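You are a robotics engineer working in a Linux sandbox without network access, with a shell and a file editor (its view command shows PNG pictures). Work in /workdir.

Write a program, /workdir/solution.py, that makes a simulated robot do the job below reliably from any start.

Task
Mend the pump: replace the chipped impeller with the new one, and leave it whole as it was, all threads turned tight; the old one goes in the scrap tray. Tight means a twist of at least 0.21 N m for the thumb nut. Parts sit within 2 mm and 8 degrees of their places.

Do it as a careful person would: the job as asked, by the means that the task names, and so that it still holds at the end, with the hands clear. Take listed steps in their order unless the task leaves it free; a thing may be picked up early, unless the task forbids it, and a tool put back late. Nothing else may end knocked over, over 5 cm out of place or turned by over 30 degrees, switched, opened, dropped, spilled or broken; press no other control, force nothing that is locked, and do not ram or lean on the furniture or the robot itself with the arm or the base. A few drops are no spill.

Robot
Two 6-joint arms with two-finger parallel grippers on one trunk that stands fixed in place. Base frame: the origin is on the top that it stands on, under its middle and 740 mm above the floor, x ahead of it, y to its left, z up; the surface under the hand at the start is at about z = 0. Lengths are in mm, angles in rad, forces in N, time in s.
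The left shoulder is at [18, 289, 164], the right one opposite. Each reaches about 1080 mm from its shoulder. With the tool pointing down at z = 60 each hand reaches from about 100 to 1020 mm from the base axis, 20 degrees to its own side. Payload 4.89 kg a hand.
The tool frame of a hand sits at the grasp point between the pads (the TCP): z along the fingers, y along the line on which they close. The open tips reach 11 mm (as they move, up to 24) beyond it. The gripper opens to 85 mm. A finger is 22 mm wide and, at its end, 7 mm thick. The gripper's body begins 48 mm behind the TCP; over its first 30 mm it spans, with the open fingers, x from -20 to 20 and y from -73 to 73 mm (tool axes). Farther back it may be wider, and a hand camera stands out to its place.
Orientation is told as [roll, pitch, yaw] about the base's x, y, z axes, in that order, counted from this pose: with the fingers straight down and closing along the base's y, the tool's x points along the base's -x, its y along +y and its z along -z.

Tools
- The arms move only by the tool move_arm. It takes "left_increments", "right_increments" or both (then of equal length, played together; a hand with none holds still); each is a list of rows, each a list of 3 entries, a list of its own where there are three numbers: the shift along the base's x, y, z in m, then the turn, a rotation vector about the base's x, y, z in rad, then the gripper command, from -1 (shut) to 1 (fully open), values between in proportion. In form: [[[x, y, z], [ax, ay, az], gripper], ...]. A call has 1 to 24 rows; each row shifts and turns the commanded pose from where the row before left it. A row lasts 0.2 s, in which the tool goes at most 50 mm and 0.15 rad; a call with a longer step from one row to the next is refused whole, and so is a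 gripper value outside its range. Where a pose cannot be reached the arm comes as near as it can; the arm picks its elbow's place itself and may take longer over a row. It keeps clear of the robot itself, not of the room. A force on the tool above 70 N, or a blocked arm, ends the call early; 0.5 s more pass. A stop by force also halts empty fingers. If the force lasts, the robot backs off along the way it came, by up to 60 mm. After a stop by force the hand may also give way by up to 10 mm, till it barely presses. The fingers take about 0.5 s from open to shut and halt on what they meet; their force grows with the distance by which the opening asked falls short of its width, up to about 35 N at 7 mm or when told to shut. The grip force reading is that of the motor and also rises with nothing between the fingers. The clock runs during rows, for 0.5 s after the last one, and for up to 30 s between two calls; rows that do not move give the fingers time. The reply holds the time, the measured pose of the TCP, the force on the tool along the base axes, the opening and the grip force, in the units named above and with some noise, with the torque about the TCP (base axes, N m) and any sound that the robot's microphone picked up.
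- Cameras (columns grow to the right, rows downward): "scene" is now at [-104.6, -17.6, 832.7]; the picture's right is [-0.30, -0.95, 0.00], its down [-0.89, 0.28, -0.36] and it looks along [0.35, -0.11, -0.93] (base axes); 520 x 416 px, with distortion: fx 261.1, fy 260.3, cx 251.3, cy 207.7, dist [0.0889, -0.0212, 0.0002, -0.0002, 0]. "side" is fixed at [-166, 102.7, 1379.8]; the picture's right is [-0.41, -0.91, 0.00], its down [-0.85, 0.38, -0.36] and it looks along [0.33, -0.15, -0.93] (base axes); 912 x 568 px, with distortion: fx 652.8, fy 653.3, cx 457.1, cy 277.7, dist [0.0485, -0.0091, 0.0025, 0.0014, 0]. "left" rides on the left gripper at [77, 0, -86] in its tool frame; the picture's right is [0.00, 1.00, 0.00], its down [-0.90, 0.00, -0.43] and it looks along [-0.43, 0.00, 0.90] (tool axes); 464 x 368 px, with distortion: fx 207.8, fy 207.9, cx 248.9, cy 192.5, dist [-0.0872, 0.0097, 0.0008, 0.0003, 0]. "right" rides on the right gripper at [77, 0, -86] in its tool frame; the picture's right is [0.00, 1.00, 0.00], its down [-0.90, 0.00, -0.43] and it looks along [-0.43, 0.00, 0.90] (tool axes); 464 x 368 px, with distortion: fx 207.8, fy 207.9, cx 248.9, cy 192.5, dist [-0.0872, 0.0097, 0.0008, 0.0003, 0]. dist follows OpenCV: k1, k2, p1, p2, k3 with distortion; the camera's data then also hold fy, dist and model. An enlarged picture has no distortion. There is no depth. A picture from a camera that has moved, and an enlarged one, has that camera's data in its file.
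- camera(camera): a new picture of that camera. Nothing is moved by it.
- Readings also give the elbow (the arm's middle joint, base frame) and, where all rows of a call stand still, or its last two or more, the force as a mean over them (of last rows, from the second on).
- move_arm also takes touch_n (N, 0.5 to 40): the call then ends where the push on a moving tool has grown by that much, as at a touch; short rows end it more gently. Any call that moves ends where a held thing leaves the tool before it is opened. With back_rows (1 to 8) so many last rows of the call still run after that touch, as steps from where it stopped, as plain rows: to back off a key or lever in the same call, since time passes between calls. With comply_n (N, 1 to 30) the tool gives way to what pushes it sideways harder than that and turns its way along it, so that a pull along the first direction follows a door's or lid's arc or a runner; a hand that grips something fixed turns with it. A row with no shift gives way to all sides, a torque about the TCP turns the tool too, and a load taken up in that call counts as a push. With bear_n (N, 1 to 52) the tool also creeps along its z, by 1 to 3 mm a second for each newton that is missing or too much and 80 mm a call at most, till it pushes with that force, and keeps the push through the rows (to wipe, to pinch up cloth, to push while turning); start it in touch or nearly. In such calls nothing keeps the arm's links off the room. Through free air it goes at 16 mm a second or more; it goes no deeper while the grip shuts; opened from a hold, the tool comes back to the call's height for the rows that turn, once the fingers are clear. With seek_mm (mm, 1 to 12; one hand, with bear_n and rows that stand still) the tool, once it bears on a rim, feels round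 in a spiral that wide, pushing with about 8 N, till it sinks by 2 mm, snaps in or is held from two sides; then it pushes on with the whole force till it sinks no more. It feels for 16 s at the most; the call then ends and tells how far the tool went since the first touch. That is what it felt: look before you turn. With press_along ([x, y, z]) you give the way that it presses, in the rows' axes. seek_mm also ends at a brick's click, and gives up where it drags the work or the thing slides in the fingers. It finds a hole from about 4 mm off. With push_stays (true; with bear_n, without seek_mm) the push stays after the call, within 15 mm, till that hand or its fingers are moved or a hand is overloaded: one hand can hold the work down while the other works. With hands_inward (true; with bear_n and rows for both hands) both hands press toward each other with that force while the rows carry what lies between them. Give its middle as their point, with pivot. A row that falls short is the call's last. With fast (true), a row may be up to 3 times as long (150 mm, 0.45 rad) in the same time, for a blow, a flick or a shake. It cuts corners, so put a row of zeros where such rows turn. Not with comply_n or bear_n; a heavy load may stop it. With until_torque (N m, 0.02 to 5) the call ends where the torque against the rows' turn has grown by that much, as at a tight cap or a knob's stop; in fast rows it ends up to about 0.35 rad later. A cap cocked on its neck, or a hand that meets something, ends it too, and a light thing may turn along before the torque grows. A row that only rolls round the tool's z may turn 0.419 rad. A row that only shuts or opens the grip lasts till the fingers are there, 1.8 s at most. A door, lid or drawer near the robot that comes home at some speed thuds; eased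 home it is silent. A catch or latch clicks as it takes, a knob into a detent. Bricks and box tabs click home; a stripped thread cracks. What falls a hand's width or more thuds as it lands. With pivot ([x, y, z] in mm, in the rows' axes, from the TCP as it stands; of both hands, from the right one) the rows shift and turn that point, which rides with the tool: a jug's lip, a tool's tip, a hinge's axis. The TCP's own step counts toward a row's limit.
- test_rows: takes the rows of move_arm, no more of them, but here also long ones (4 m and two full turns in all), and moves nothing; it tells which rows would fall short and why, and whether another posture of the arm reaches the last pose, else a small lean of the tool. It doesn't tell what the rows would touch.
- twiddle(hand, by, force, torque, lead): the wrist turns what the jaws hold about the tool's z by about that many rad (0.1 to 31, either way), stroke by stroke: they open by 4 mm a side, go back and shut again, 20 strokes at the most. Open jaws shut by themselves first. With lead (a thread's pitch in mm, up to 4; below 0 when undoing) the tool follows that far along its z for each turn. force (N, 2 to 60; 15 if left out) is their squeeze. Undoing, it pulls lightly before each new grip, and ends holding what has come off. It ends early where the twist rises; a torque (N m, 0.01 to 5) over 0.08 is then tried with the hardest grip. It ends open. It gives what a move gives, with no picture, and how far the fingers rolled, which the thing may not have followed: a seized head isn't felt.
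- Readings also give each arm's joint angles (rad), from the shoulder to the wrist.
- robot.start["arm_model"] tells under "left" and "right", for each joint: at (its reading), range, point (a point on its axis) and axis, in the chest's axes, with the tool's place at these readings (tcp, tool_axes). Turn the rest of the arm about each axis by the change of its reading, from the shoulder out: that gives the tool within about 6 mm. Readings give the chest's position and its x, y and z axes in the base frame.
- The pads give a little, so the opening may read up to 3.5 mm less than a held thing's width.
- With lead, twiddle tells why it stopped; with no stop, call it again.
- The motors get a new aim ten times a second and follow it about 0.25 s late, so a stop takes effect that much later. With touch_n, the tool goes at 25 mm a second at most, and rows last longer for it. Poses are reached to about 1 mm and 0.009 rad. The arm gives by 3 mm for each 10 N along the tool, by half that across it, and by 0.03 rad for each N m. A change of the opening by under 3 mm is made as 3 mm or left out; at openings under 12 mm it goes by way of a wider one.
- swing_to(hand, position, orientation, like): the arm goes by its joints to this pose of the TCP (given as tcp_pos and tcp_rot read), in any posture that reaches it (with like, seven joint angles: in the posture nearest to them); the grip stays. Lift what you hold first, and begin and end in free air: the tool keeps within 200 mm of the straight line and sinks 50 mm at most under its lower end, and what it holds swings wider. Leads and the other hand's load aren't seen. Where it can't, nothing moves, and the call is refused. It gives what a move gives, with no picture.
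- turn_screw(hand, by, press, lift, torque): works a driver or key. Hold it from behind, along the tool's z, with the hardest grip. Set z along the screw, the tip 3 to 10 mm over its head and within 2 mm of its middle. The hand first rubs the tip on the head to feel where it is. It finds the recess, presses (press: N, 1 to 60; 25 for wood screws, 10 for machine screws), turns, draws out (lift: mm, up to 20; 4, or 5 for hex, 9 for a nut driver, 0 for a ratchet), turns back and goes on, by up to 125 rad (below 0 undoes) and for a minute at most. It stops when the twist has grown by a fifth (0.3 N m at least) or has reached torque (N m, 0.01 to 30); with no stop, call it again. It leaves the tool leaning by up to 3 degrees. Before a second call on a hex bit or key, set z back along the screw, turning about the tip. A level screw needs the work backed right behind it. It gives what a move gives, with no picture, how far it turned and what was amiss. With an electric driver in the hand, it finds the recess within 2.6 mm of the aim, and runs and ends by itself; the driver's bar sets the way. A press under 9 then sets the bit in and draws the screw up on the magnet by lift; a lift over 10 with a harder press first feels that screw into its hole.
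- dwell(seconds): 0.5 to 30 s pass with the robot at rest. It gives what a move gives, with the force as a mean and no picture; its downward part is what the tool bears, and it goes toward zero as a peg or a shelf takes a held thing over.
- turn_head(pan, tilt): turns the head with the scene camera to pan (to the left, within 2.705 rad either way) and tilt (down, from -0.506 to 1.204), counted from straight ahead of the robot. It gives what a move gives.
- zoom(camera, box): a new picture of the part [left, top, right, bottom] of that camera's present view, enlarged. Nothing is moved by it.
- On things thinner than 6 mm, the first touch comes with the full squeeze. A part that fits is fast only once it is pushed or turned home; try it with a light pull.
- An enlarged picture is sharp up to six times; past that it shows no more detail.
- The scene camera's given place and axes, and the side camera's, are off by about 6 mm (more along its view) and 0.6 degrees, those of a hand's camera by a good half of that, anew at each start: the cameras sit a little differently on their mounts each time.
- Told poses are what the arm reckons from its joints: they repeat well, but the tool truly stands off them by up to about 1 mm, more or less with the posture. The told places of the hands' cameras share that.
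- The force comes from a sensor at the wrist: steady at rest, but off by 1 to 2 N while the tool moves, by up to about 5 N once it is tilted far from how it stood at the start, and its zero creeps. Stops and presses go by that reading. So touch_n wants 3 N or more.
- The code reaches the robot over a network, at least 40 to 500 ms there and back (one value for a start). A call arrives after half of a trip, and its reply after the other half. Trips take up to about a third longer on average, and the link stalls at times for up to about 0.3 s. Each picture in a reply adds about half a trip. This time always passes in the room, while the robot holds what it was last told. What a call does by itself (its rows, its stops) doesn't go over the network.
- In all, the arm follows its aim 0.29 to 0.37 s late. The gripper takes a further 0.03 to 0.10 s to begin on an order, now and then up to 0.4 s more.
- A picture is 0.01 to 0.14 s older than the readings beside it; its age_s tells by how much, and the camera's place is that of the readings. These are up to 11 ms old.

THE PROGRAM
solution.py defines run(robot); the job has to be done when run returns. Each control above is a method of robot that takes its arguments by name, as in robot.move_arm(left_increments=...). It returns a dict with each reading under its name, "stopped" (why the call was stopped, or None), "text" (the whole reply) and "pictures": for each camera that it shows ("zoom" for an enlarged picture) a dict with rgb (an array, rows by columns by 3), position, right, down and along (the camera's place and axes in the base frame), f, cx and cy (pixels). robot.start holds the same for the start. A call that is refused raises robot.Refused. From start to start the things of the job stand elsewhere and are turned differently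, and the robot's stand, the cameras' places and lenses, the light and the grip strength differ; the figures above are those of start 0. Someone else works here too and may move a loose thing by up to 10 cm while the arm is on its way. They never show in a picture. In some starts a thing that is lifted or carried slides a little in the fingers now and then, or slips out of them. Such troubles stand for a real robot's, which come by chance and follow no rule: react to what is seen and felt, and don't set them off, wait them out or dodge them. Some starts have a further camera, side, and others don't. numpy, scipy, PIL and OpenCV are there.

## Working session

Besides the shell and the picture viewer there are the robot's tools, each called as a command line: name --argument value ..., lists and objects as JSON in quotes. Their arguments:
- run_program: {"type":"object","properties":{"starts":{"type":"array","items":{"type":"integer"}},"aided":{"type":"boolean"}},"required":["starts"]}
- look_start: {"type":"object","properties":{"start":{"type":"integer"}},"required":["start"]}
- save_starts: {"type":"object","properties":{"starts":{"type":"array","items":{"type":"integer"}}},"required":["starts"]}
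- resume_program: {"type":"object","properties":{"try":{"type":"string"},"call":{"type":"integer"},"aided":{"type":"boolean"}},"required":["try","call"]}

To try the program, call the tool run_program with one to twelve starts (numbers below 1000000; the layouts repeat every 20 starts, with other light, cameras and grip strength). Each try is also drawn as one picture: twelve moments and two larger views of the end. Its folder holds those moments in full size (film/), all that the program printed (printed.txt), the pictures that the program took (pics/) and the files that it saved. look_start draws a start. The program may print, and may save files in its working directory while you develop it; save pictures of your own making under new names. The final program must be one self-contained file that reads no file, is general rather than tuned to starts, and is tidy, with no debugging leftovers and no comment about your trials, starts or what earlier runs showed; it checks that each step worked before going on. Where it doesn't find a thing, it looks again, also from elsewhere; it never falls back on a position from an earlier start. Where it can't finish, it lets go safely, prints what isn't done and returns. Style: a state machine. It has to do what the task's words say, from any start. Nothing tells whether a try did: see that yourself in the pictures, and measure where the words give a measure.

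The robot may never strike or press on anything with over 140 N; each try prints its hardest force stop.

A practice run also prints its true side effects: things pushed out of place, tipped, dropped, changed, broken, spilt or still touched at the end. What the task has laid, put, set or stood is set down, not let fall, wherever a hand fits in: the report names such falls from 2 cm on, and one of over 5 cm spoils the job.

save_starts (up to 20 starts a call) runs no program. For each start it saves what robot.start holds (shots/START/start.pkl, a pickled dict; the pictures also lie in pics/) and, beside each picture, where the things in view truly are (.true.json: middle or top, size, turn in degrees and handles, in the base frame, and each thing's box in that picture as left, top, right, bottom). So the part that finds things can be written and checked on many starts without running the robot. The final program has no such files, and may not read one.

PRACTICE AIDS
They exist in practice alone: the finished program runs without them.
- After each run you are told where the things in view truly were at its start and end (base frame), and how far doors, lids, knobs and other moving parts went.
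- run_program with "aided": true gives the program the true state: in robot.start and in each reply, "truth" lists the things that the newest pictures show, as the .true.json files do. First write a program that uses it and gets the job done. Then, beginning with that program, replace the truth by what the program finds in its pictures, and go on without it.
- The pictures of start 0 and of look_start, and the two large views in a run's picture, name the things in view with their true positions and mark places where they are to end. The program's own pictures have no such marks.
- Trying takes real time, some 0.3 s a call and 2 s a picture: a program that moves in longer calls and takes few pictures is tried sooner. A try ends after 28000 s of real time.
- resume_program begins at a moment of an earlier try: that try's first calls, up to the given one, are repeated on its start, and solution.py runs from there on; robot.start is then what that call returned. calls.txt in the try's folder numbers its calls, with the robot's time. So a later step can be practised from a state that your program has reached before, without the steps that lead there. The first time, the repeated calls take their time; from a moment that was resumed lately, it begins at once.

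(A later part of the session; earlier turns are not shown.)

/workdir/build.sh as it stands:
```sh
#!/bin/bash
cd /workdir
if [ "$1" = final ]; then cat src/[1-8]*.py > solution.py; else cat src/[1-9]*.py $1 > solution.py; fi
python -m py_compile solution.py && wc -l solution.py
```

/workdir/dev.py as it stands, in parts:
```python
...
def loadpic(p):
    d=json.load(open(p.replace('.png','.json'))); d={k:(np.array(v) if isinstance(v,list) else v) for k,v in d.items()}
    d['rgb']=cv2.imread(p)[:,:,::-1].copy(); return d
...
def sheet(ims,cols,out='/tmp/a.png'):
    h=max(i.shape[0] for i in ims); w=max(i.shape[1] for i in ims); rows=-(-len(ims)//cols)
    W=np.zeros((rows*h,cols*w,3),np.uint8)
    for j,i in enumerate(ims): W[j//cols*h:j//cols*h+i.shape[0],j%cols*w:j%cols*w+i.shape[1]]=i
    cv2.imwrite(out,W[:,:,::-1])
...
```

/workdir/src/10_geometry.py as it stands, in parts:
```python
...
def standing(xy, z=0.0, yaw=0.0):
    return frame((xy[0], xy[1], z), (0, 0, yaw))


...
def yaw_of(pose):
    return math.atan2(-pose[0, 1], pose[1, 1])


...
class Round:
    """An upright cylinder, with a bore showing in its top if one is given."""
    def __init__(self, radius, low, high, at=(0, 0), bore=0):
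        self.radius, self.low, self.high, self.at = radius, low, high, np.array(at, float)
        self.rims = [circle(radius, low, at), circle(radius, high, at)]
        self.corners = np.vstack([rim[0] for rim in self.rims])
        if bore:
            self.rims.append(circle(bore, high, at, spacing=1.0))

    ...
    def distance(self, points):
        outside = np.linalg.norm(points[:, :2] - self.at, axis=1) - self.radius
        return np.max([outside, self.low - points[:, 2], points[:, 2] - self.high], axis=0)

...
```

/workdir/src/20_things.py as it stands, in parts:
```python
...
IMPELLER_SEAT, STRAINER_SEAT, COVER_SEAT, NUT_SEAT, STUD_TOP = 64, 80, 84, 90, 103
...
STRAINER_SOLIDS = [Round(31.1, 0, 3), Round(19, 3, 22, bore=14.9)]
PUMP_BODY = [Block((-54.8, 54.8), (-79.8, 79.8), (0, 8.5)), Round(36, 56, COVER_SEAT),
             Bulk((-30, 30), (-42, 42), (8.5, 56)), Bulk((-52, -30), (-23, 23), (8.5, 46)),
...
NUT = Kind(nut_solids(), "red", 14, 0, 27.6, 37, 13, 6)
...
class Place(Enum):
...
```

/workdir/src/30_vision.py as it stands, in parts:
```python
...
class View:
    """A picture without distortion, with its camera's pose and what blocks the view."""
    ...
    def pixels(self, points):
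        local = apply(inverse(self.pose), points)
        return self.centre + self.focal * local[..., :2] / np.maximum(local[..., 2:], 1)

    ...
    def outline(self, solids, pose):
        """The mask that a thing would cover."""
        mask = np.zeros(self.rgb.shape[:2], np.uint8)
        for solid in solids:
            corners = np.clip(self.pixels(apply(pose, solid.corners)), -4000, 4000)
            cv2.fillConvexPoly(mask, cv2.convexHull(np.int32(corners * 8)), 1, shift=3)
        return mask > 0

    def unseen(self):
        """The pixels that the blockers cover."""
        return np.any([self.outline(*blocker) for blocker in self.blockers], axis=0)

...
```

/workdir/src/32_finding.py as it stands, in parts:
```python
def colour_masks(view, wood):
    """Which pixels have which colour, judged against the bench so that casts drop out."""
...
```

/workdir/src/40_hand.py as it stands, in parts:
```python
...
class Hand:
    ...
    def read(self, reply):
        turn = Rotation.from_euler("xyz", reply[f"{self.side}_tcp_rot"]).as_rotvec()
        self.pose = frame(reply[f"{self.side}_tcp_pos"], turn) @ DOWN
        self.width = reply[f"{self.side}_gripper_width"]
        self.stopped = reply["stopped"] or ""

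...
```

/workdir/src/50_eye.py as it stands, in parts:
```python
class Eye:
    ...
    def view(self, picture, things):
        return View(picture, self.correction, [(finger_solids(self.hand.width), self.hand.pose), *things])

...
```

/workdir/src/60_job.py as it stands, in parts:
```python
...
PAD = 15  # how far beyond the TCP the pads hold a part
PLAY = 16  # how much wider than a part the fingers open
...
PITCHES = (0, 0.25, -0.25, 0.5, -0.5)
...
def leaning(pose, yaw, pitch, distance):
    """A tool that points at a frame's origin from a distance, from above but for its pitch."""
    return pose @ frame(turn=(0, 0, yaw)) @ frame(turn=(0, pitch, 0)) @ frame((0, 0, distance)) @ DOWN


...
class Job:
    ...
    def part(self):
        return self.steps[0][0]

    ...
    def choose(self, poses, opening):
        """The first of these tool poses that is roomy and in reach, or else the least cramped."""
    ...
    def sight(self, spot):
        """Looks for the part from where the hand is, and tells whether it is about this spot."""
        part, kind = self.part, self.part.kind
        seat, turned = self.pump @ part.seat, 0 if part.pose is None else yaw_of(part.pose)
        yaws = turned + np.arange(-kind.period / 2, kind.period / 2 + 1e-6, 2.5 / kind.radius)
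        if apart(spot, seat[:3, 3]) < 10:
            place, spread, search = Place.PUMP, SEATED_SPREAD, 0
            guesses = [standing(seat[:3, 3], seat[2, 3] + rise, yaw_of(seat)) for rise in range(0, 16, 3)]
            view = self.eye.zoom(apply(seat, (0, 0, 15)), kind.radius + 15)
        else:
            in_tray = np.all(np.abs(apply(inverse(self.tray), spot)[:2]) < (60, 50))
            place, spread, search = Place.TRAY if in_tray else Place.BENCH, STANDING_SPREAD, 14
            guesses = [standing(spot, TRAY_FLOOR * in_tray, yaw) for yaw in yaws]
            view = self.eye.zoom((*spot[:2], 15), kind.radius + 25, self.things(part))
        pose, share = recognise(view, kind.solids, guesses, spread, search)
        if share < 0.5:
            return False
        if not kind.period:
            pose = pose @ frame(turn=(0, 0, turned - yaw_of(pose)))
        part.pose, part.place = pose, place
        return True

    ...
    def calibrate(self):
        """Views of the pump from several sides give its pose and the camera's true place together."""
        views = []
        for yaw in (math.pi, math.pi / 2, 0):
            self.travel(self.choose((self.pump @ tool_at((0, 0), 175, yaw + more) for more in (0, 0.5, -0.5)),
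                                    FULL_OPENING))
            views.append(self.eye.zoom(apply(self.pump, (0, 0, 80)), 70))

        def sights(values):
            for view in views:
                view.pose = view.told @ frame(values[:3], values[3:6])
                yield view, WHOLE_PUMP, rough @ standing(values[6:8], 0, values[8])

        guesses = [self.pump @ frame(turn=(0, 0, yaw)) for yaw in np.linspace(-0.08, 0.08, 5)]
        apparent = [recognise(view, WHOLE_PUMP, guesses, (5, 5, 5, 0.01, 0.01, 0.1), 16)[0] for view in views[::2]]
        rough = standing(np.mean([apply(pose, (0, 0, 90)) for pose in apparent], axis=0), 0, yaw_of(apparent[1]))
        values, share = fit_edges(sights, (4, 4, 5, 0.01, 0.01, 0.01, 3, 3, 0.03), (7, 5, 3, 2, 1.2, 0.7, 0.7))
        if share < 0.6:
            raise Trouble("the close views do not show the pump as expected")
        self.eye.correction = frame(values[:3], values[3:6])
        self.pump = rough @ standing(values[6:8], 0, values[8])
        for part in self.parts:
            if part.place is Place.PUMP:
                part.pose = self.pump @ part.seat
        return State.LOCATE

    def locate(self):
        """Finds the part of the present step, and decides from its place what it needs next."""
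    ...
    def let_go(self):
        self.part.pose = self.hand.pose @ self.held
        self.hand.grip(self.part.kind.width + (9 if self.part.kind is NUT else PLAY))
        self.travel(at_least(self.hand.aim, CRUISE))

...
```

View /tmp/a.png

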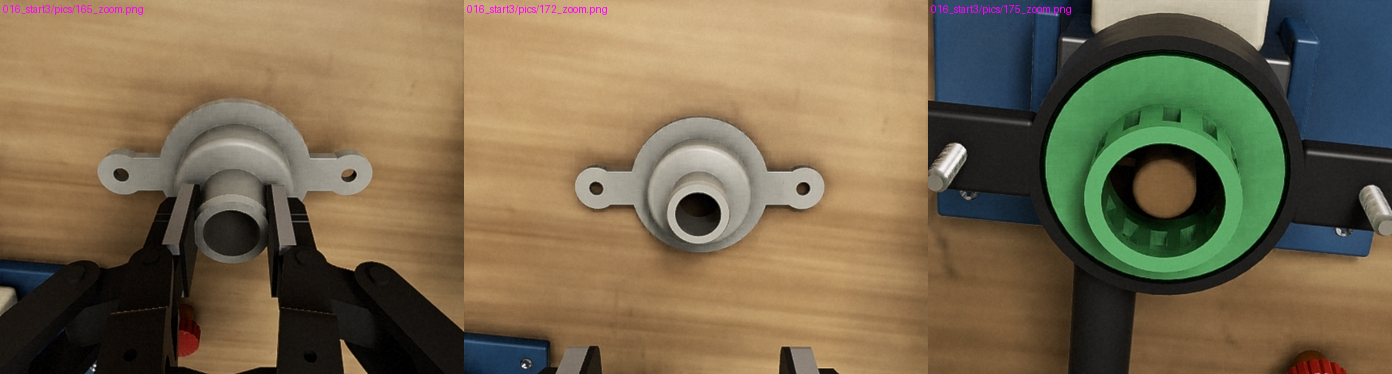

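```bash
cd /workdir && cat > ed.py <<'E'
def sub(f,a,b):
    f='/workdir/src/'+f; s=open(f).read(); assert s.count(a)>=1,(f,a); open(f,'w').write(s.replace(a,b))
E
python - <<'E'
from ed import sub
f='10_geometry.py'
sub(f,'''        self.radius, self.low, self.high, self.at = radius, low, high, np.array(at, float)
''','''        self.radius, self.low, self.high, self.at, self.bore = radius, low, high, np.array(at, float), bore
''')
sub(f,'''        outside = np.linalg.norm(points[:, :2] - self.at, axis=1) - self.radius
''','''        out = np.linalg.norm(points[:, :2] - self.at, axis=1)
        outside = np.maximum(out - self.radius, self.bore - out) if self.bore else out - self.radius
''')
sub('20_things.py','Round(36, 56, COVER_SEAT)','Round(36, 56, COVER_SEAT, bore=31)')
f='60_job.py'
sub(f,'''        if part.place is Place.PUMP:
            pads = standing(pads[:3, 3], pads[2, 3], yaw_of(pads))
        hand.opening = kind.width + PLAY
        pose = self.choose((leaning(pads, yaw, pitch, PAD) for pitch in PITCHES for yaw in yaws), hand.opening)
''','''        hand.opening, pitches = kind.width + PLAY, PITCHES
        if part.place is Place.PUMP:
            pads = standing(pads[:3, 3], pads[2, 3], yaw_of(pads))
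            hand.opening, pitches = kind.width + 10, (0,)
        pose = self.choose((leaning(pads, yaw, pitch, PAD) for pitch in pitches for yaw in yaws), hand.opening)
''')
sub(f,"(9 if self.part.kind is NUT else PLAY)","10")
sub(f,'''        if share < 0.5:
            return False
''','''        covered = view.outline(kind.solids, pose) & ~view.unseen()
        if share < 0.5 or colour_masks(view, self.wood)[kind.colour][covered].mean() < 0.3:
            return False
''')
E
./build.sh
```

```text
1196 solution.py
```

run_program --starts '[2,3]' --aided true

```text
start 2: the program ran to its end; ended at 641 s after 397 calls; force stops 0; side effects: none; picture: runs/017_start2/film.png
truly, at the start (base frame, mm): new impeller middle [196.0, -66.0, 16.0], turned 97.0 degrees; fluff strainer middle [298.0, -6.0, 91.0], turned -94.0 degrees; pump cover middle [298.0, -6.0, 108.0], turned -94.0 degrees; thumb nut middle [302.0, 48.0, 104.0], turned -94.0 degrees; thumb nut middle [294.0, -60.0, 104.0], turned -94.0 degrees; chipped impeller middle [298.0, -6.0, 80.0], turned -94.0 degrees; pump scrap top [273.0, -241.0, 4.0], turned -62.0 degrees; pump leaflet middle [549.0, -43.0, 133.0], turned -103.0 degrees
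truly, at the end (base frame, mm): new impeller middle [298.0, -6.0, 80.0], turned 86.0 degrees; fluff strainer middle [298.0, -6.0, 91.0], turned -93.0 degrees; pump cover middle [299.0, -7.0, 108.0], turned -94.0 degrees; thumb nut middle [302.0, 48.0, 104.0], turned 172.0 degrees; thumb nut middle [294.0, -60.0, 104.0], turned 165.0 degrees; chipped impeller middle [271.0, -244.0, 20.0], turned 90.0 degrees; pump scrap top [273.0, -241.0, 4.0], turned -62.0 degrees; pump leaflet middle [549.0, -43.0, 133.0], turned -103.0 degrees
solution.py:866: RuntimeWarning: Mean of empty slice.
  if share < 0.5 or colour_masks(view, self.wood)[kind.colour][covered].mean() < 0.3:
  ret = ret.dtype.type(ret / rcount)
@227 t348 GRASP: the strainer is no longer where it was

start 3: the program ran to its end; ended at 415 s after 245 calls; force stops 9, the hardest at 240 N; side effects: none; picture: runs/017_start3/film.png
truly, at the start (base frame, mm): new impeller middle [122.0, 56.0, 16.0], turned -86.0 degrees; pump cover middle [263.0, 44.0, 108.0], turned -96.0 degrees; thumb nut middle [269.0, 97.0, 104.0], turned -96.0 degrees; thumb nut middle [257.0, -10.0, 104.0], turned -96.0 degrees; chipped impeller middle [263.0, 44.0, 80.0], turned -96.0 degrees; pump scrap top [321.0, -200.0, 4.0], turned -76.0 degrees; pump leaflet middle [567.0, 113.0, 133.0], turned -84.0 degrees; scrap tray middle [321.0, -200.0, 14.0], turned -76.0 degrees
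truly, at the end (base frame, mm): new impeller middle [122.0, 56.0, 16.0], turned -86.0 degrees; fluff strainer middle [263.0, 44.0, 91.0], turned -96.0 degrees; pump cover middle [120.0, 228.0, 24.0], turned -91.0 degrees; thumb nut middle [261.0, 180.0, 14.0], turned 94.0 degrees; thumb nut middle [380.0, 100.0, 14.0], turned -90.0 degrees; chipped impeller middle [263.0, 44.0, 80.0], turned -96.0 degrees; pump scrap top [321.0, -200.0, 4.0], turned -76.0 degrees; pump leaflet middle [567.0, 113.0, 133.0], turned -84.0 degrees
@141 t247 SET_DOWN: the cover did not touch down where it should
@152 t263 LOCATE: stopped in row 11 (right hand): the force on the tool passed its limit at 212 N (the readings are from after the stop); the commanded pose is now the measured one
@164 t283 LOCATE: stopped in row 11 (right hand): the force on the tool passed its limit at 199 N (the readings are from after the stop); the commanded pose is now the measured one
@176 t302 LOCATE: stopped in row 11 (right hand): the force on the tool passed its limit at 187 N (the readings are from after the stop); the commanded pose is now the measured one
@188 t322 LOCATE: stopped in row 11 (right hand): the force on the tool passed its limit at 194 N (the readings are from after the stop); the commanded pose is now the measured one
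@200 t341 LOCATE: stopped in row 11 (right hand): the force on the tool passed its limit at 198 N (the readings are from after the stop); the commanded pose is now the measured one
@212 t361 LOCATE: stopped in row 11 (right hand): the force on the tool passed its limit at 240 N (the readings are from after the stop); the commanded pose is now the measured one
@224 t380 LOCATE: stopped in row 11 (right hand): the force on the tool passed its limit at 190 N (the readings are from after the stop); the commanded pose is now the measured one
@234 t396 LOCATE: stopped in row 11 (right hand): the force on the tool passed its limit at 195 N (the readings are from after the stop); the commanded pose is now the measured one
@244 t412 LOCATE: stopped in row 11 (right hand): the force on the tool passed its limit at 190 N (the readings are from after the stop); the commanded pose is now the measured one
Not done: the cover is still to be put on the bench.
Not done: the strainer is still to be put on the bench.
Not done: the chipped impeller is still to be put in the scrap tray.
Not done: the new impeller is still to be put in the pump.
Not done: the strainer is still to be put in the pump.
Not done: the cover is still to be put in the pump.
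Not done: the right thumb nut is still to be put in the pump.
Not done: the left thumb nut is still to be put in the pump.
```

```bash
cd /workdir; awk '/^LOCATE cover/{p=1} p' runs/017_start3/log.txt | head -48 | cut -c1-250; ls runs/017_start3/pics | tail -40 | grep png | tr '\n' ' '
```

```text
LOCATE cover BENCH att 0
    127 move t230 5  [262.5, 44.6, 194.6] [0.0, 0.003, 0.0] F [-0.3, 0.4, 0.5] Tz 0.01 w 85.2 0.0  
    128 zoom
  SEE 128 cover [262.7 44.2 83.8 y-6.3 t0.2] share 0.87 guess [262.9 44.1 84.0 y-6.3 t0.0] 6 0.2s TRUE err [-0.18  0.16 -0.19] z84.0 y-96.0 t0
GRASP cover BENCH att 1
    130 move t232 2  [262.5, 44.6, 194.5] [-0.002, 0.003, -0.112] F [-0.7, -0.2, 0.3] Tz 0.0 w 37.2 0.1  
    131 move t233 2  [262.6, 44.5, 167.2] [0.002, -0.003, -0.111] F [-0.2, -0.5, 0.3] Tz 0.01 w 37.2 0.1  
    132 move t235 8 {'touch_n': 4} [262.6, 44.7, 136.4] [0.002, -0.004, -0.11] F [-0.7, -0.9, -0.2] Tz 0.02 w 37.2 0.1  
    133 move t236 1  [262.6, 44.7, 136.5] [0.002, -0.004, -0.11] F [-0.7, -1.1, 1.0] Tz 0.01 w 27.6 39.4  
LIFT cover BENCH att 1
    134 move t239 8  [262.5, 44.5, 164.2] [0.002, -0.004, -0.11] F [-0.5, -0.4, -0.6] Tz -0.01 w 27.6 39.5  
SET_DOWN cover BENCH att 1
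    136 move t240 2  [262.4, 44.2, 194.4] [0.002, -0.004, -0.11] F [-0.7, -0.5, -0.8] Tz -0.02 w 27.6 39.8  
    137 move t242 7  [119.1, 220.2, 194.8] [0.002, -0.007, -0.005] F [-0.7, -0.7, -0.1] Tz 0.0 w 27.6 40.0  
    138 move t244 4  [119.2, 219.6, 82.3] [0.002, -0.007, -0.005] F [-0.5, 0.1, -0.7] Tz 0.02 w 27.6 40.0  
    139 zoom
  SEE 139 cover [119.7 219.6 29.6 y-0.3 t0.0] share 0.93 guess [119.6 219.7 29.6 y-0.3 t0.0] 3 0.2s TRUE err [-0.28  0.64 -0.38] z30.0 y-90.0 t0
    140 move t245 2  [119.3, 219.9, 77.4] [0.0, -0.007, 0.003] F [0.1, 0.0, 0.1] Tz 0.01 w 27.6 40.1  
    141 move t247 13 {'touch_n': 3} [119.8, 220.7, 72.4] [0.002, -0.007, 0.003] F [-0.3, -0.2, 3.0] Tz -0.01 w 0.0 30.4 TOUCH 
!!! TROUBLE the cover did not touch down where it should
RECOVER cover BENCH att 2
    142 move t248 1  [119.4, 220.8, 71.4] [0.002, -0.007, 0.003] F [0.0, -0.4, 0.0] Tz 0.01 w 36.9 0.0  
    143 move t249 4  [119.3, 220.5, 194.1] [0.003, -0.007, 0.004] F [-0.7, -0.4, -0.1] Tz -0.01 w 36.9 0.1  
LOCATE cover BENCH att 2
    145 move t252 7  [262.9, 44.0, 193.8] [-0.002, -0.003, 0.002] F [-0.4, -0.4, -0.1] Tz 0.0 w 85.2 0.2  
    146 zoom
  SEE 146 cover [262.8 44.0 82.1 y-6.4 t0.4] share 0.39 guess [262.9 44.1 84.0 y-6.3 t0.0] 6 0.2s TRUE err [ 142.94 -184.07   82.12] z0.0 y-91.0 t0
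    147 move t254 6  [260.4, 30.3, 399.8] [-0.002, 0.002, 0.004] F [-0.7, -0.4, 0.2] Tz -0.02 w 85.2 0.1  
    148 camera new impel[122.0, 56.0, 16.0] y-86 t0; fluff str[263.0, 44.0, 91.0] y-96 t0; pump cove[120.0, 228.0, 24.0] y-91 t0; thumb nut[261.0, 180.0, 14.0] y94 t0; thumb nut[380.0, 100.0, 14.0] y-90 t0; chipped i[263.0, 44.0, 80.0] y-96 t0; pump 
    149 move t258 5  [339.6, -109.8, 399.3] [0.002, -0.003, 0.002] F [-1.2, -0.6, 0.7] Tz 0.02 w 85.2 0.0  
    150 camera new impel[122.0, 56.0, 16.0] y-86 t0; fluff str[263.0, 44.0, 91.0] y-96 t0; pump cove[120.0, 228.0, 24.0] y-91 t0; thumb nut[261.0, 180.0, 14.0] y94 t0; thumb nut[380.0, 100.0, 14.0] y-90 t0; chipped i[263.0, 44.0, 80.0] y-96 t0; scrap
    152 move t263 11  [671.7, -236.4, 216.4] [-0.002, 0.0, -0.026] F [-3.1, 0.8, -0.5] Tz 0.04 w 85.2 0.1  stops so far: 1, the hardest at 212 N | stopped in row 11 (right hand): the force on the tool passed its limit at 212 N (the readings are from 
!!! TROUBLE stopped in row 11 (right hand): the force on the tool passed its limit at 212 N (the readings are from after the stop); the commanded pose is now the measured one
RECOVER cover BENCH att 3
    153 move t264 1  [670.9, -236.4, 216.9] [0.002, 0.007, -0.026] F [-1.9, -1.0, 0.0] Tz 0.01 w 85.2 0.0  stops so far: 1, the hardest at 212 N
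LOCATE cover BENCH att 3
    155 move t266 5  [670.8, -236.5, 370.6] [0.003, 0.007, -0.026] F [-2.4, -1.1, -1.2] Tz -0.06 w 85.2 0.1  stops so far: 1, the hardest at 212 N
    156 move t269 13  [262.0, 44.9, 370.6] [-0.002, 0.005, 0.005] F [-0.8, -1.0, 0.5] Tz 0.0 w 85.2 0.0  stops so far: 1, the hardest at 212 N
    157 move t271 5  [262.2, 43.9, 195.4] [0.003, 0.007, -0.003] F [-0.4, -0.7, 1.5] Tz 0.01 w 85.2 0.0  stops so far: 1, the hardest at 212 N
    158 zoom
  SEE 158 cover [262.9 44.0 82.2 y-6.4 t0.2] share 0.40 guess [262.9 44.1 84.0 y-6.3 t0.0] 6 0.2s TRUE err [ 142.9  -183.97   82.24] z0.0 y-91.0 t0
    159 move t273 6  [259.2, 30.4, 400.4] [0.003, 0.007, -0.003] F [-0.1, -1.0, 0.1] Tz -0.03 w 85.2 0.1  stops so far: 1, the hardest at 212 N
    160 camera new impel[122.0, 56.0, 16.0] y-86 t0; fluff str[263.0, 44.0, 91.0] y-96 t0; pump cove[120.0, 228.0, 24.0] y-91 t0; thumb nut[261.0, 180.0, 14.0] y94 t0; thumb nut[380.0, 100.0, 14.0] y-90 t0; chipped i[263.0, 44.0, 80.0] y-96 t0; pump 
    161 move t278 5  [339.8, -109.7, 400.2] [-0.002, 0.004, 0.003] F [-1.7, -0.3, 0.2] Tz -0.03 w 85.2 0.1  stops so far: 1, the hardest at 212 N
    162 camera new impel[122.0, 56.0, 16.0] y-86 t0; fluff str[263.0, 44.0, 91.0] y-96 t0; pump cove[120.0, 228.0, 24.0] y-91 t0; thumb nut[261.0, 180.0, 14.0] y94 t0; thumb nut[380.0, 100.0, 14.0] y-90 t0; chipped i[263.0, 44.0, 80.0] y-96 t0; scrap
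    164 move t283 11  [676.0, -197.2, 216.9] [-0.005, 0.0, -0.021] F [-3.6, -0.3, 0.2] Tz -0.05 w 85.2 0.0  stops so far: 2, the hardest at 212 N | stopped in row 11 (right hand): the force on the tool passed its limit at 199 N (the readings are from
!!! TROUBLE stopped in row 11 (right hand): the force on the tool passed its limit at 199 N (the readings are from after the stop); the commanded pose is now the measured one
RECOVER cover BENCH att 4
206_right.png 208_right.png 217_zoom.png 219_right.png 221_right.png 230_zoom.png 232_right.png 234_right.png 243_zoom.png 245_right.png 247_right.png 256_zoom.png 258_right.png 260_right.png 267_zoom.png 269_right.png 271_right.png 278_zoom.png 280_right.png 282_right.png 
```

View /workdir/runs/017_start3/film.png

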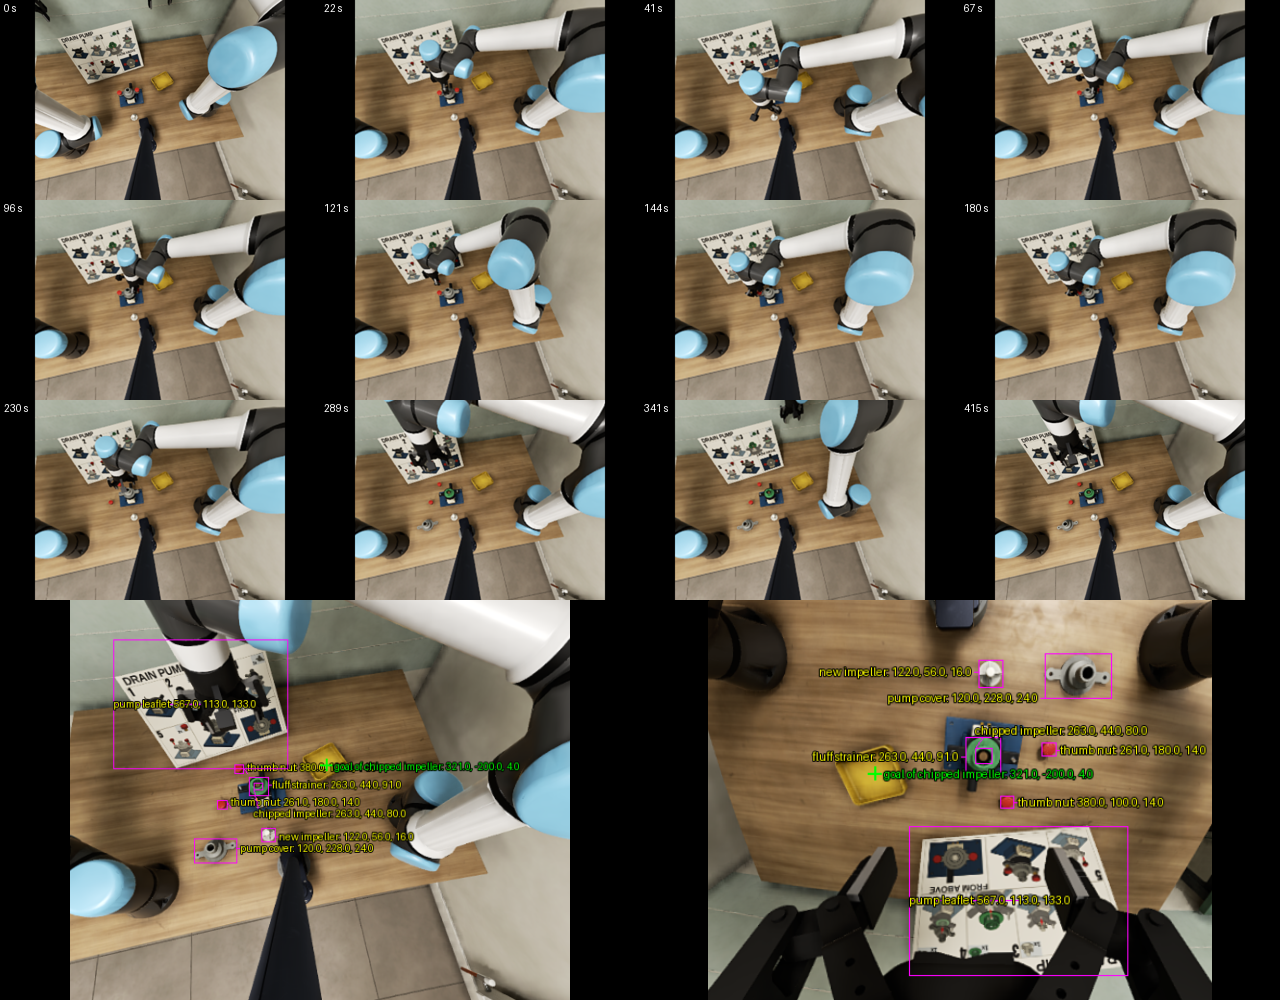

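```bash
cd /workdir && cp runs/017_start3/wide.pkl data/wide017_3.pkl; cp runs/017_start2/rec.pkl data/rec017_2.pkl; cat > /tmp/t.py <<'E'
exec(open('/workdir/dev.py').read())
ims=[]
for s in range(20):
    xs,ys=np.arange(900,-300,-4.),np.arange(800,-800,-4.)
    G=np.stack([*np.meshgrid(xs,ys,indexing='ij'),np.zeros((len(xs),len(ys)))],-1)
    v=View(loadpic(f'shots/{s}/pics/000_scene.png'))
    px=v.pixels(G).astype(np.float32); im=cv2.remap(v.rgb,px[...,0],px[...,1],1)
    for x in (0,500,600): cv2.line(im,(0,(900-x)//4),(400,(900-x)//4),(255,0,255),1)
    for y in (-500,0,500): cv2.line(im,((800-y)//4,0),((800-y)//4,300),(255,0,255),1)
    cv2.putText(im,str(s),(5,20),0,.7,(255,255,0),2); ims.append(im)
    T={}
    for f in glob.glob(f'shots/{s}/pics/*.true.json'):
        d=json.load(open(f)); d=d if isinstance(d,list) else d['things']
        for t in d:
            if 'centre' in t: T[t['name']]=(int(t['centre'][0]),int(t['centre'][1]),int(t['yaw']))
    print(s,*[T.get(k) for k in ('pump cover','new impeller','scrap tray','pump leaflet')])
sheet(ims,5)
E
python /tmp/t.py
```

```text
0 (261, 27, -85) (125, 156, -28) None (513, 126, -76)
1 (239, 47, -86) (174, 191, -177) None (540, 15, -98)
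2 (298, -6, -94) (196, -66, 97) None (549, -43, -103)
3 (263, 44, -96) (122, 56, -86) (321, -200, -76) (567, 113, -84)
4 (311, 112, -84) (154, 192, -175) (287, -84, -67) (567, 245, -79)
5 (302, 81, -85) (150, 96, -141) (426, -196, -96) (623, 69, -79)
6 (288, 107, -94) (181, 234, 106) (262, -161, -64) (584, 62, -107)
7 (219, 148, -89) (338, 47, -62) (298, -93, -113) (526, 70, -83)
8 (190, 87, -92) (78, 166, -102) None (436, 173, -81)
9 (285, 108, -84) (361, 245, 31) None (573, 229, -94)
10 (291, 124, -94) (414, 246, -83) None (594, 145, -89)
11 (230, 150, -88) (234, 354, -87) (360, 159, 74) (546, 215, -89)
12 (281, -24, -91) (394, 32, 109) (442, -322, -128) (573, 0, -102)
13 (169, 65, -87) (144, 254, 80) None (484, 81, -90)
14 (213, 2, -85) (315, 86, -112) None (524, -41, -75)
15 (291, 125, -88) (255, -36, 61) None (554, 146, -85)
16 (209, 26, -86) (87, 44, 52) None (477, 20, -92)
17 (168, 96, -92) (117, 264, -66) None (432, -25, -87)
18 (235, 94, -95) (350, 103, 123) (297, -162, -55) (555, -26, -95)
19 (320, 35, -95) (432, -31, -130) (222, -226, -62) (647, -64, -97)
```

View /tmp/a.png

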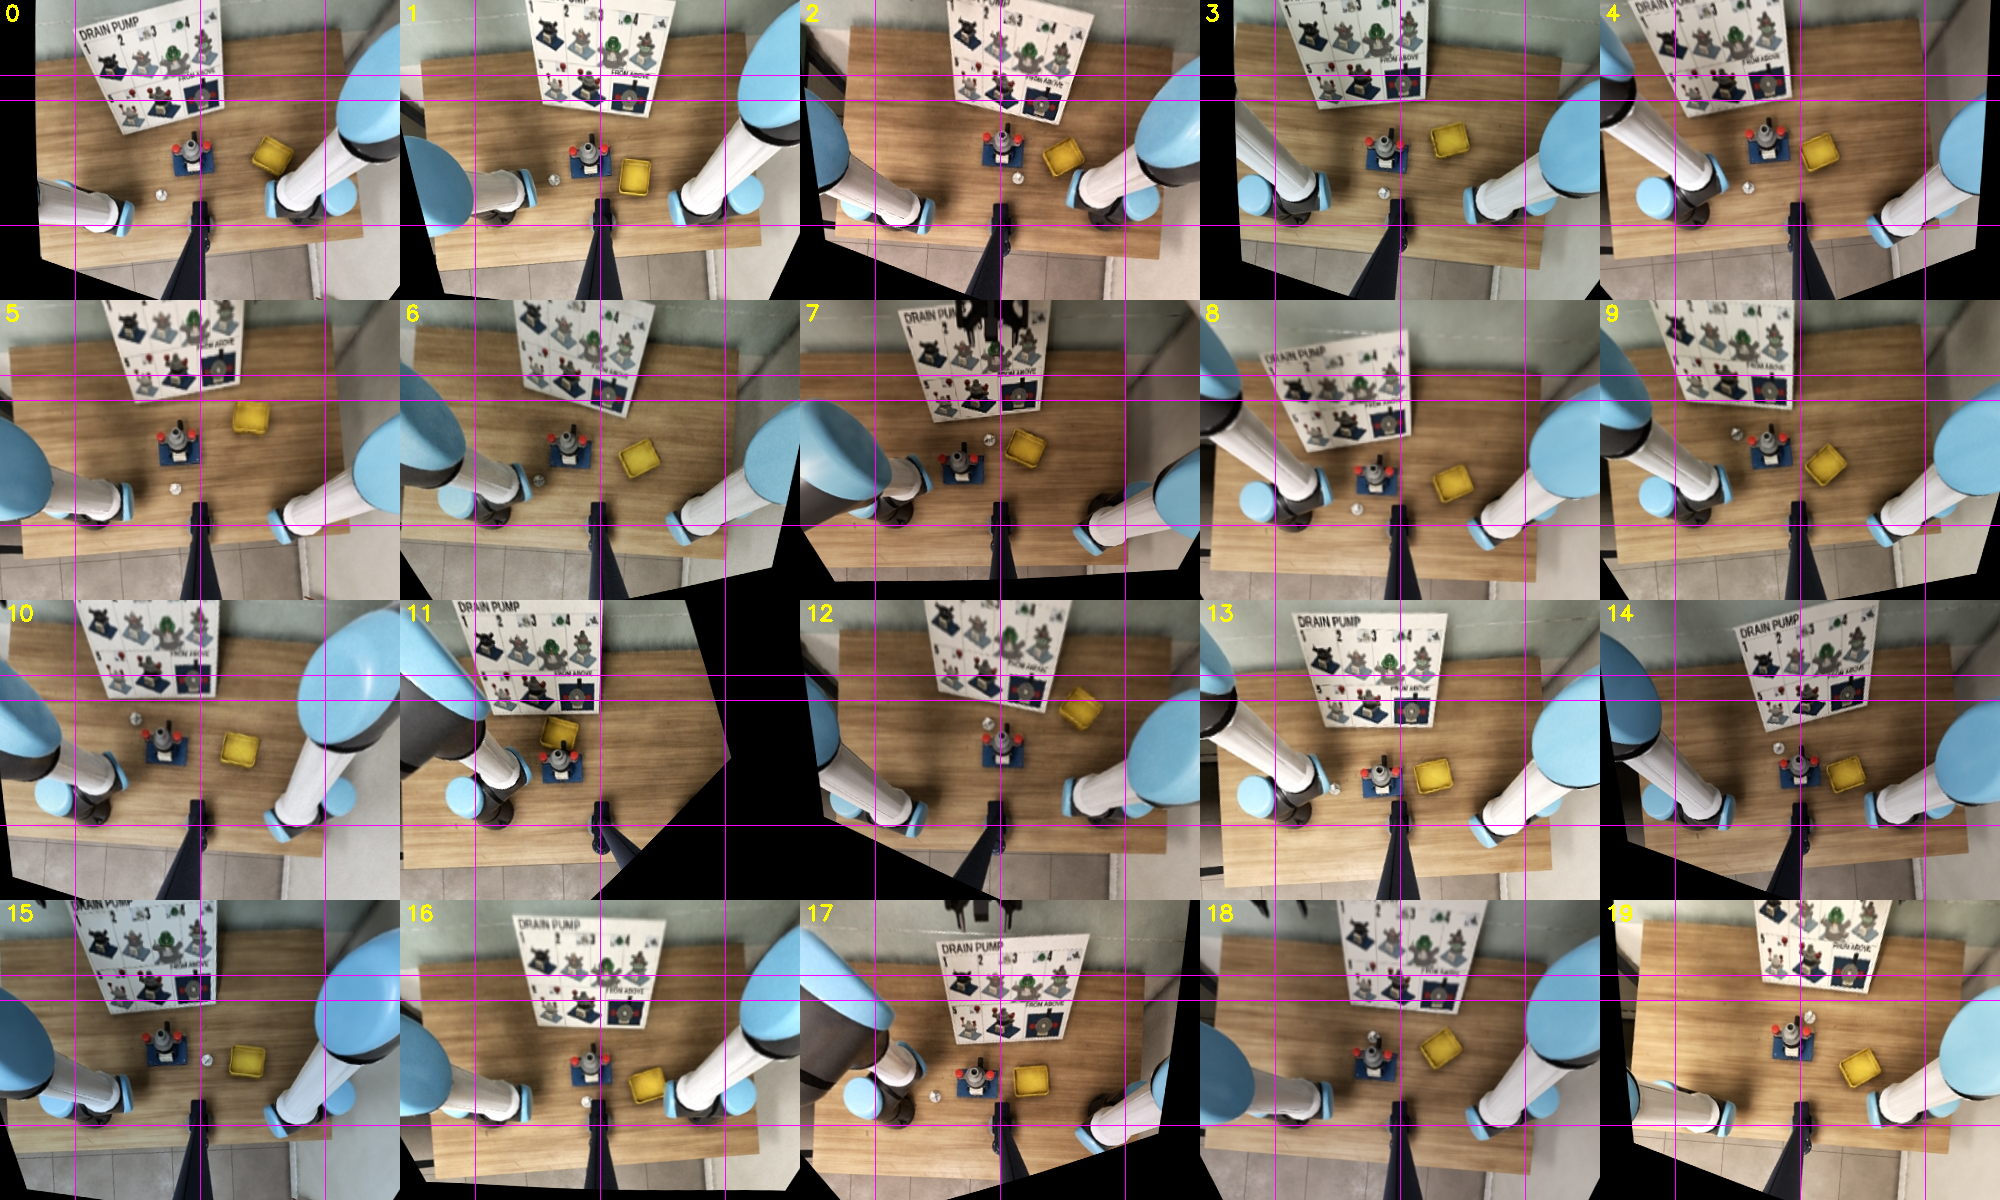

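```bash
cd /workdir && awk '/^GRASP chipped/{p=1} p' runs/017_start2/log.txt | grep -v "zoom$" | grep -E "^[A-Z!]|SEE|touch_n|bear_n|twid|until" | sed -E 's/\[-?0\.0[0-9]*, -?0\.0[0-9]*, /[/; s/ guess \[[^]]*\]//' | cut -c1-215 | grep -v "^LOCATE\|^LIFT" | head -96
```

```text
GRASP chipped impeller TRAY att 1
    170 move t279 8 {'touch_n': 4} [297.9, -5.9, 105.2] [3.081] F [-0.6, -0.1, -0.4] Tz 0.01 w 26.1 0.0  
SET_DOWN chipped impeller TRAY att 1
  SEE 180 chipped impeller [270.8 -244.6 34.8 y179.8 t0.0] share 0.90 3 0.1s TRUE err [-0.23 -0.6  -0.67] z35.0 y89.0 t0
    182 move t295 13 {'touch_n': 3} [269.9, -244.1, 44.8] [0.009] F [-0.2, 1.4, 0.1] Tz 0.0 w 16.0 41.0 TOUCH 
  SEE 187 chipped impeller [270.0 -244.6 4.0 y-179.4 t0.0] share 0.95 14 0.3s TRUE err [-0.98 -0.62 -0.5 ] z4.0 y90.0 t0
  SEE 190 new impeller [195.9 -66.0 -0.0 y7.3 t0.0] share 0.99 14 0.3s TRUE err [-0.08  0.05 -0.5 ] z0.0 y97.0 t0
GRASP new impeller PUMP att 1
  SEE 194 new impeller [195.9 -66.1 -0.0 y7.3 t0.0] share 0.94 14 0.3s TRUE err [-0.08 -0.13 -0.5 ] z0.0 y97.0 t0
    196 move t309 7 {'touch_n': 4} [196.1, -66.0, 41.3] [0.133] F [-0.5, 1.3, 0.4] Tz 0.01 w 32.4 0.1  
SEAT new impeller PUMP att 1
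  SEE 202 new impeller [298.2 -6.8 95.0 y-3.4 t0.8] share 0.90 3 0.1s TRUE err [-0.57  0.17 -0.48] z95.0 y86.0 t0
    204 move t320 6 {'touch_n': 3} [297.2, -5.5, 115.3] [-0.058] F [-0.2, 0.8, 2.1] Tz 0.02 w 16.0 40.6  
    205 move t326 6 {'bear_n': 30, 'seek_mm': 3} [297.7, -5.5, 105.1] [-0.058] F [-0.9, 0.3, 1.1] Tz 0.0 w 16.0 40.7  the right tool went since the first touch: [0.2, -0.1, -10.0] | stopped in row 6 (right hand): it
  SEE 210 new impeller [297.6 -5.7 64.6 y-3.6 t0.1] share 0.92 6 0.1s TRUE err [-0.37  0.3   0.13] z64.0 y86.0 t0
PRESS_HOME new impeller PUMP att 1
    214 move t336 9 {'touch_n': 3} [297.4, -5.9, 119.4] [-0.058] F [-0.3, 1.3, 1.2] Tz -0.01 w 0.0 32.3 TOUCH 
    215 move t339 12 {'bear_n': 50} [297.4, -5.8, 119.2] [-0.058] F [-9.7, -8.5, 49.8] Tz 0.0 w 0.0 31.0  
    217 move t341 6 {'touch_n': 3} [297.7, -5.3, 119.4] [-0.058] F [-0.4, 1.2, 4.2] Tz 0.01 w 0.0 31.5 TOUCH 
  SEE 221 new impeller [297.6 -5.5 64.7 y-3.5 t0.1] share 0.91 6 0.1s TRUE err [-0.36  0.53  0.16] z64.0 y86.0 t0
  SEE 224 strainer [400.6 140.3 -0.0 y-0.7 t0.0] share 0.96 1 0.1s TRUE err [-0.43  0.34 -0.  ] z0.0 y-91.0 t0
GRASP strainer PUMP att 1
  SEE 227 strainer [391.4 138.3 -0.0 y-0.2 t0.0] share 0.06 1 0.1s TRUE err [-41.57  41.32  -0.  ] z0.0 y-90.0 t0
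!!! TROUBLE the strainer is no longer where it was
RECOVER strainer PUMP att 2
  SEE 231 strainer [410.3 155.0 -0.0 y-0.2 t0.0] share 0.04 1 0.1s TRUE err [-22.71  58.02  -0.  ] z0.0 y-90.0 t0
  SEE 238 strainer [432.3 97.5 -0.0 y-0.9 t0.0] share 0.93 1 0.1s TRUE err [-0.73  0.5  -0.  ] z0.0 y-90.0 t0
GRASP strainer PUMP att 3
  SEE 242 strainer [432.4 97.1 -0.0 y-1.7 t0.0] share 0.92 1 0.1s TRUE err [-0.57  0.15 -0.  ] z0.0 y-90.0 t0
    244 move t369 7 {'touch_n': 4} [432.6, 96.9, 29.9] [-0.007] F [-0.1, 1.1, 0.3] Tz -0.02 w 52.3 0.1  
SEAT strainer PUMP att 3
  SEE 250 strainer [297.5 -6.3 101.9 y-3.4 t0.1] share 0.85 1 0.1s TRUE err [-0.52 -0.35 -0.09] z102.0 y-93.0 t0
    252 move t381 8 {'touch_n': 3} [297.9, -5.8, 110.1] [-0.063] F [-0.7, 1.0, -0.1] Tz 0.0 w 35.9 40.5 TOUCH 
  SEE 257 strainer [297.8 -5.8 80.5 y-3.8 t0.8] share 0.94 6 0.2s TRUE err [-0.36  0.18  0.45] z80.0 y-93.0 t0
  SEE 260 cover [140.5 160.3 -0.0 y0.2 t0.0] share 0.81 82 1.6s TRUE err [-0.5   0.34 -0.  ] z0.0 y-90.0 t0
GRASP cover PUMP att 1
  SEE 263 cover [140.4 160.0 -0.0 y0.1 t0.0] share 0.86 82 1.5s TRUE err [-0.63 -0.05 -0.  ] z0.0 y-90.0 t0
    265 move t396 7 {'touch_n': 4} [140.0, 160.1, 53.4] [-0.002] F [-0.1, 1.5, -0.5] Tz -0.01 w 43.7 0.1  
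SEAT cover PUMP att 1
  SEE 271 cover [297.5 -6.4 121.5 y-3.4 t0.1] share 0.89 3 0.2s TRUE err [-0.54 -0.46 -0.5 ] z122.0 y-94.0 t0
    273 move t409 15 {'touch_n': 3} [297.6, -5.5, 137.0] [-0.063] F [0.3, 0.6, 0.2] Tz 0.0 w 27.7 40.6 TOUCH 
  SEE 278 cover [297.7 -5.8 84.4 y-3.4 t0.1] share 0.84 6 0.2s TRUE err [-0.35  0.21  0.41] z84.0 y-94.0 t0
  SEE 281 thumb nut [180.1 20.6 0.0 y44.9 t0.0] share 0.97 1 0.0s TRUE err [-0.85 -0.39  0.  ] z0.0 y-126.0 t0
GRASP right thumb nut PUMP att 1
  SEE 285 thumb nut [180.2 20.9 0.0 y44.9 t0.0] share 1.00 1 0.1s TRUE err [-0.75 -0.12  0.  ] z0.0 y-126.0 t0
    287 move t422 7 {'touch_n': 4} [180.3, 20.7, 36.7] [0.782] F [-0.3, 1.1, 0.2] Tz -0.01 w 43.7 0.0  
SEAT right thumb nut PUMP att 1
  SEE 293 thumb nut [294.8 -60.4 121.2 y-3.4 t0.2] share 0.90 1 0.0s TRUE err [-0.24 -0.42  0.25] z121.0 y-174.0 t0
    295 move t433 9 {'touch_n': 3} [294.1, -58.9, 139.4] [-0.061] F [0.0, 0.1, 0.7] Tz 0.0 w 27.7 40.5 TOUCH 
    296 move t436 4 {'bear_n': 8, 'seek_mm': 3} [293.9, -59.5, 133.2] [-0.063] F [0.0, 1.1, 0.7] Tz 0.01 w 27.7 40.5  the right tool went since the first touch: [-0.5, -0.7, -6.7] | stopped in row 4 (right hand): it
  SEE 301 thumb nut [294.4 -59.7 94.4 y-3.4 t0.1] share 0.97 6 0.1s TRUE err [ 0.32  0.26 -1.57] z96.0 y-174.0 t0
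TIGHTEN right thumb nut PUMP att 1
    304 move t446 4 {'touch_n': 4} [294.4, -59.6, 131.3] [-2.751] F [-0.2, 0.0, -0.3] Tz 0.0 w 37.1 0.0  
    306 move t451 14 {'until_torque': 0.15} [294.0, -59.2, 130.9] [-2.173] F [-2.8, 2.2, 3.7] Tz 0.02 w 27.7 41.1  
    310 move t460 14 {'until_torque': 0.15} [294.4, -58.5, 128.6] [-2.173] F [-0.4, 5.0, 0.0] Tz 0.02 w 27.7 40.4  
    314 move t470 14 {'until_torque': 0.15} [294.2, -58.9, 128.9] [-2.168] F [-1.5, 4.3, 0.2] Tz 0.02 w 27.7 40.8  
    318 move t480 14 {'until_torque': 0.15} [294.1, -59.2, 127.8] [-2.172] F [-3.4, 1.5, 3.0] Tz 0.03 w 27.7 40.5  
    322 move t490 14 {'until_torque': 0.15} [294.3, -58.7, 125.9] [-2.171] F [-2.6, 6.8, -0.2] Tz 0.01 w 27.7 40.6  
    326 move t500 14 {'until_torque': 0.15} [294.1, -58.9, 126.8] [-2.166] F [-3.6, 1.3, 3.0] Tz 0.01 w 27.7 40.8  
    330 move t508 14 {'until_torque': 0.15} [294.0, -59.6, 125.5] [-0.088] F [3.0, -0.5, 1.0] Tz -0.12 w 27.3 40.3  stopped in row 11 (right hand): the torque grew by the amount asked; the commanded pose is now the 
    333 twid t524 0 {'by': 1.5, 'force': 30, 'torque': 0.3, 'lead': 1.0} [293.7, -60.0, 126.7] [0.342] F [-0.1, -0.5, 0.0] Tz -0.05 w 41.0 0.1  fingers rolled: 0.314 | strokes: 2 | stopped: the twist at the wrist ro
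  SEE 337 thumb nut [294.4 -59.7 89.0 y-3.4 t0.2] share 0.99 6 0.1s TRUE err [ 0.31  0.24 -0.98] z90.0 y165.0 t0
  SEE 340 thumb nut [299.6 140.1 0.0 y44.8 t0.0] share 0.99 1 0.0s TRUE err [-0.42  0.11  0.  ] z0.0 y-136.0 t0
GRASP left thumb nut PUMP att 1
  SEE 344 thumb nut [299.6 140.2 0.0 y44.1 t0.0] share 0.97 1 0.1s TRUE err [-0.42  0.22  0.  ] z0.0 y-136.0 t0
    346 move t536 7 {'touch_n': 4} [299.4, 140.5, 36.8] [0.785] F [-0.5, 1.0, 0.2] Tz -0.01 w 43.7 0.2  
SEAT left thumb nut PUMP att 1
  SEE 352 thumb nut [300.7 48.0 120.0 y-3.3 t0.6] share 0.87 1 0.0s TRUE err [-0.14 -0.01 -0.95] z121.0 y176.0 t0
    354 move t548 9 {'touch_n': 3} [301.2, 48.1, 132.9] [-0.056] F [-0.2, 0.8, 1.0] Tz 0.0 w 28.1 40.8 TOUCH 
  SEE 359 thumb nut [300.8 48.0 96.7 y-4.0 t0.1] share 0.96 6 0.1s TRUE err [-1.21 -0.04  0.71] z96.0 y176.0 t0
TIGHTEN left thumb nut PUMP att 1
    362 move t558 5 {'touch_n': 4} [301.3, 47.9, 133.8] [-2.594] F [-0.4, 0.6, -0.6] Tz -0.01 w 37.1 0.0  
    364 move t562 14 {'until_torque': 0.15} [300.9, 48.2, 132.9] [-2.014] F [-1.4, 1.0, 3.8] Tz 0.02 w 27.7 40.7  
    368 move t572 14 {'until_torque': 0.15} [301.1, 48.0, 131.4] [-2.012] F [-1.1, 1.0, -0.2] Tz 0.02 w 28.1 41.2  
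    372 move t582 14 {'until_torque': 0.15} [301.1, 48.2, 130.3] [-2.009] F [0.6, 1.5, -3.8] Tz -0.01 w 27.7 41.0  
    376 move t592 14 {'until_torque': 0.15} [301.3, 48.3, 130.1] [-2.009] F [-0.2, 0.4, 0.2] Tz 0.01 w 28.1 40.7  
    380 move t601 14 {'until_torque': 0.15} [301.3, 48.6, 128.8] [-2.014] F [-1.3, 0.9, 2.9] Tz 0.02 w 27.7 40.6  
    384 move t611 14 {'until_torque': 0.15} [301.3, 48.2, 127.4] [-2.005] F [0.0, 1.2, -2.6] Tz -0.02 w 27.7 40.5  
    388 move t620 14 {'until_torque': 0.15} [300.9, 48.1, 127.3] [0.187] F [-0.5, 2.0, 0.2] Tz -0.17 w 27.3 40.4  stopped in row 11 (right hand): the torque grew by the amount asked; the commanded pose is now the me
    392 twid t636 0 {'by': 1.5, 'force': 30, 'torque': 0.3, 'lead': 1.0} [301.0, 48.0, 127.0] [0.717] F [-0.1, 1.7, 0.1] Tz -0.01 w 41.3 0.0  fingers rolled: 0.0 | strokes: 2 | stopped: the twist at the wrist rose t
  SEE 396 thumb nut [300.8 48.0 90.8 y-3.6 t0.1] share 0.92 6 0.2s TRUE err [-1.2   0.02  0.77] z90.0 y172.0 t0
LEAVE att 0
```

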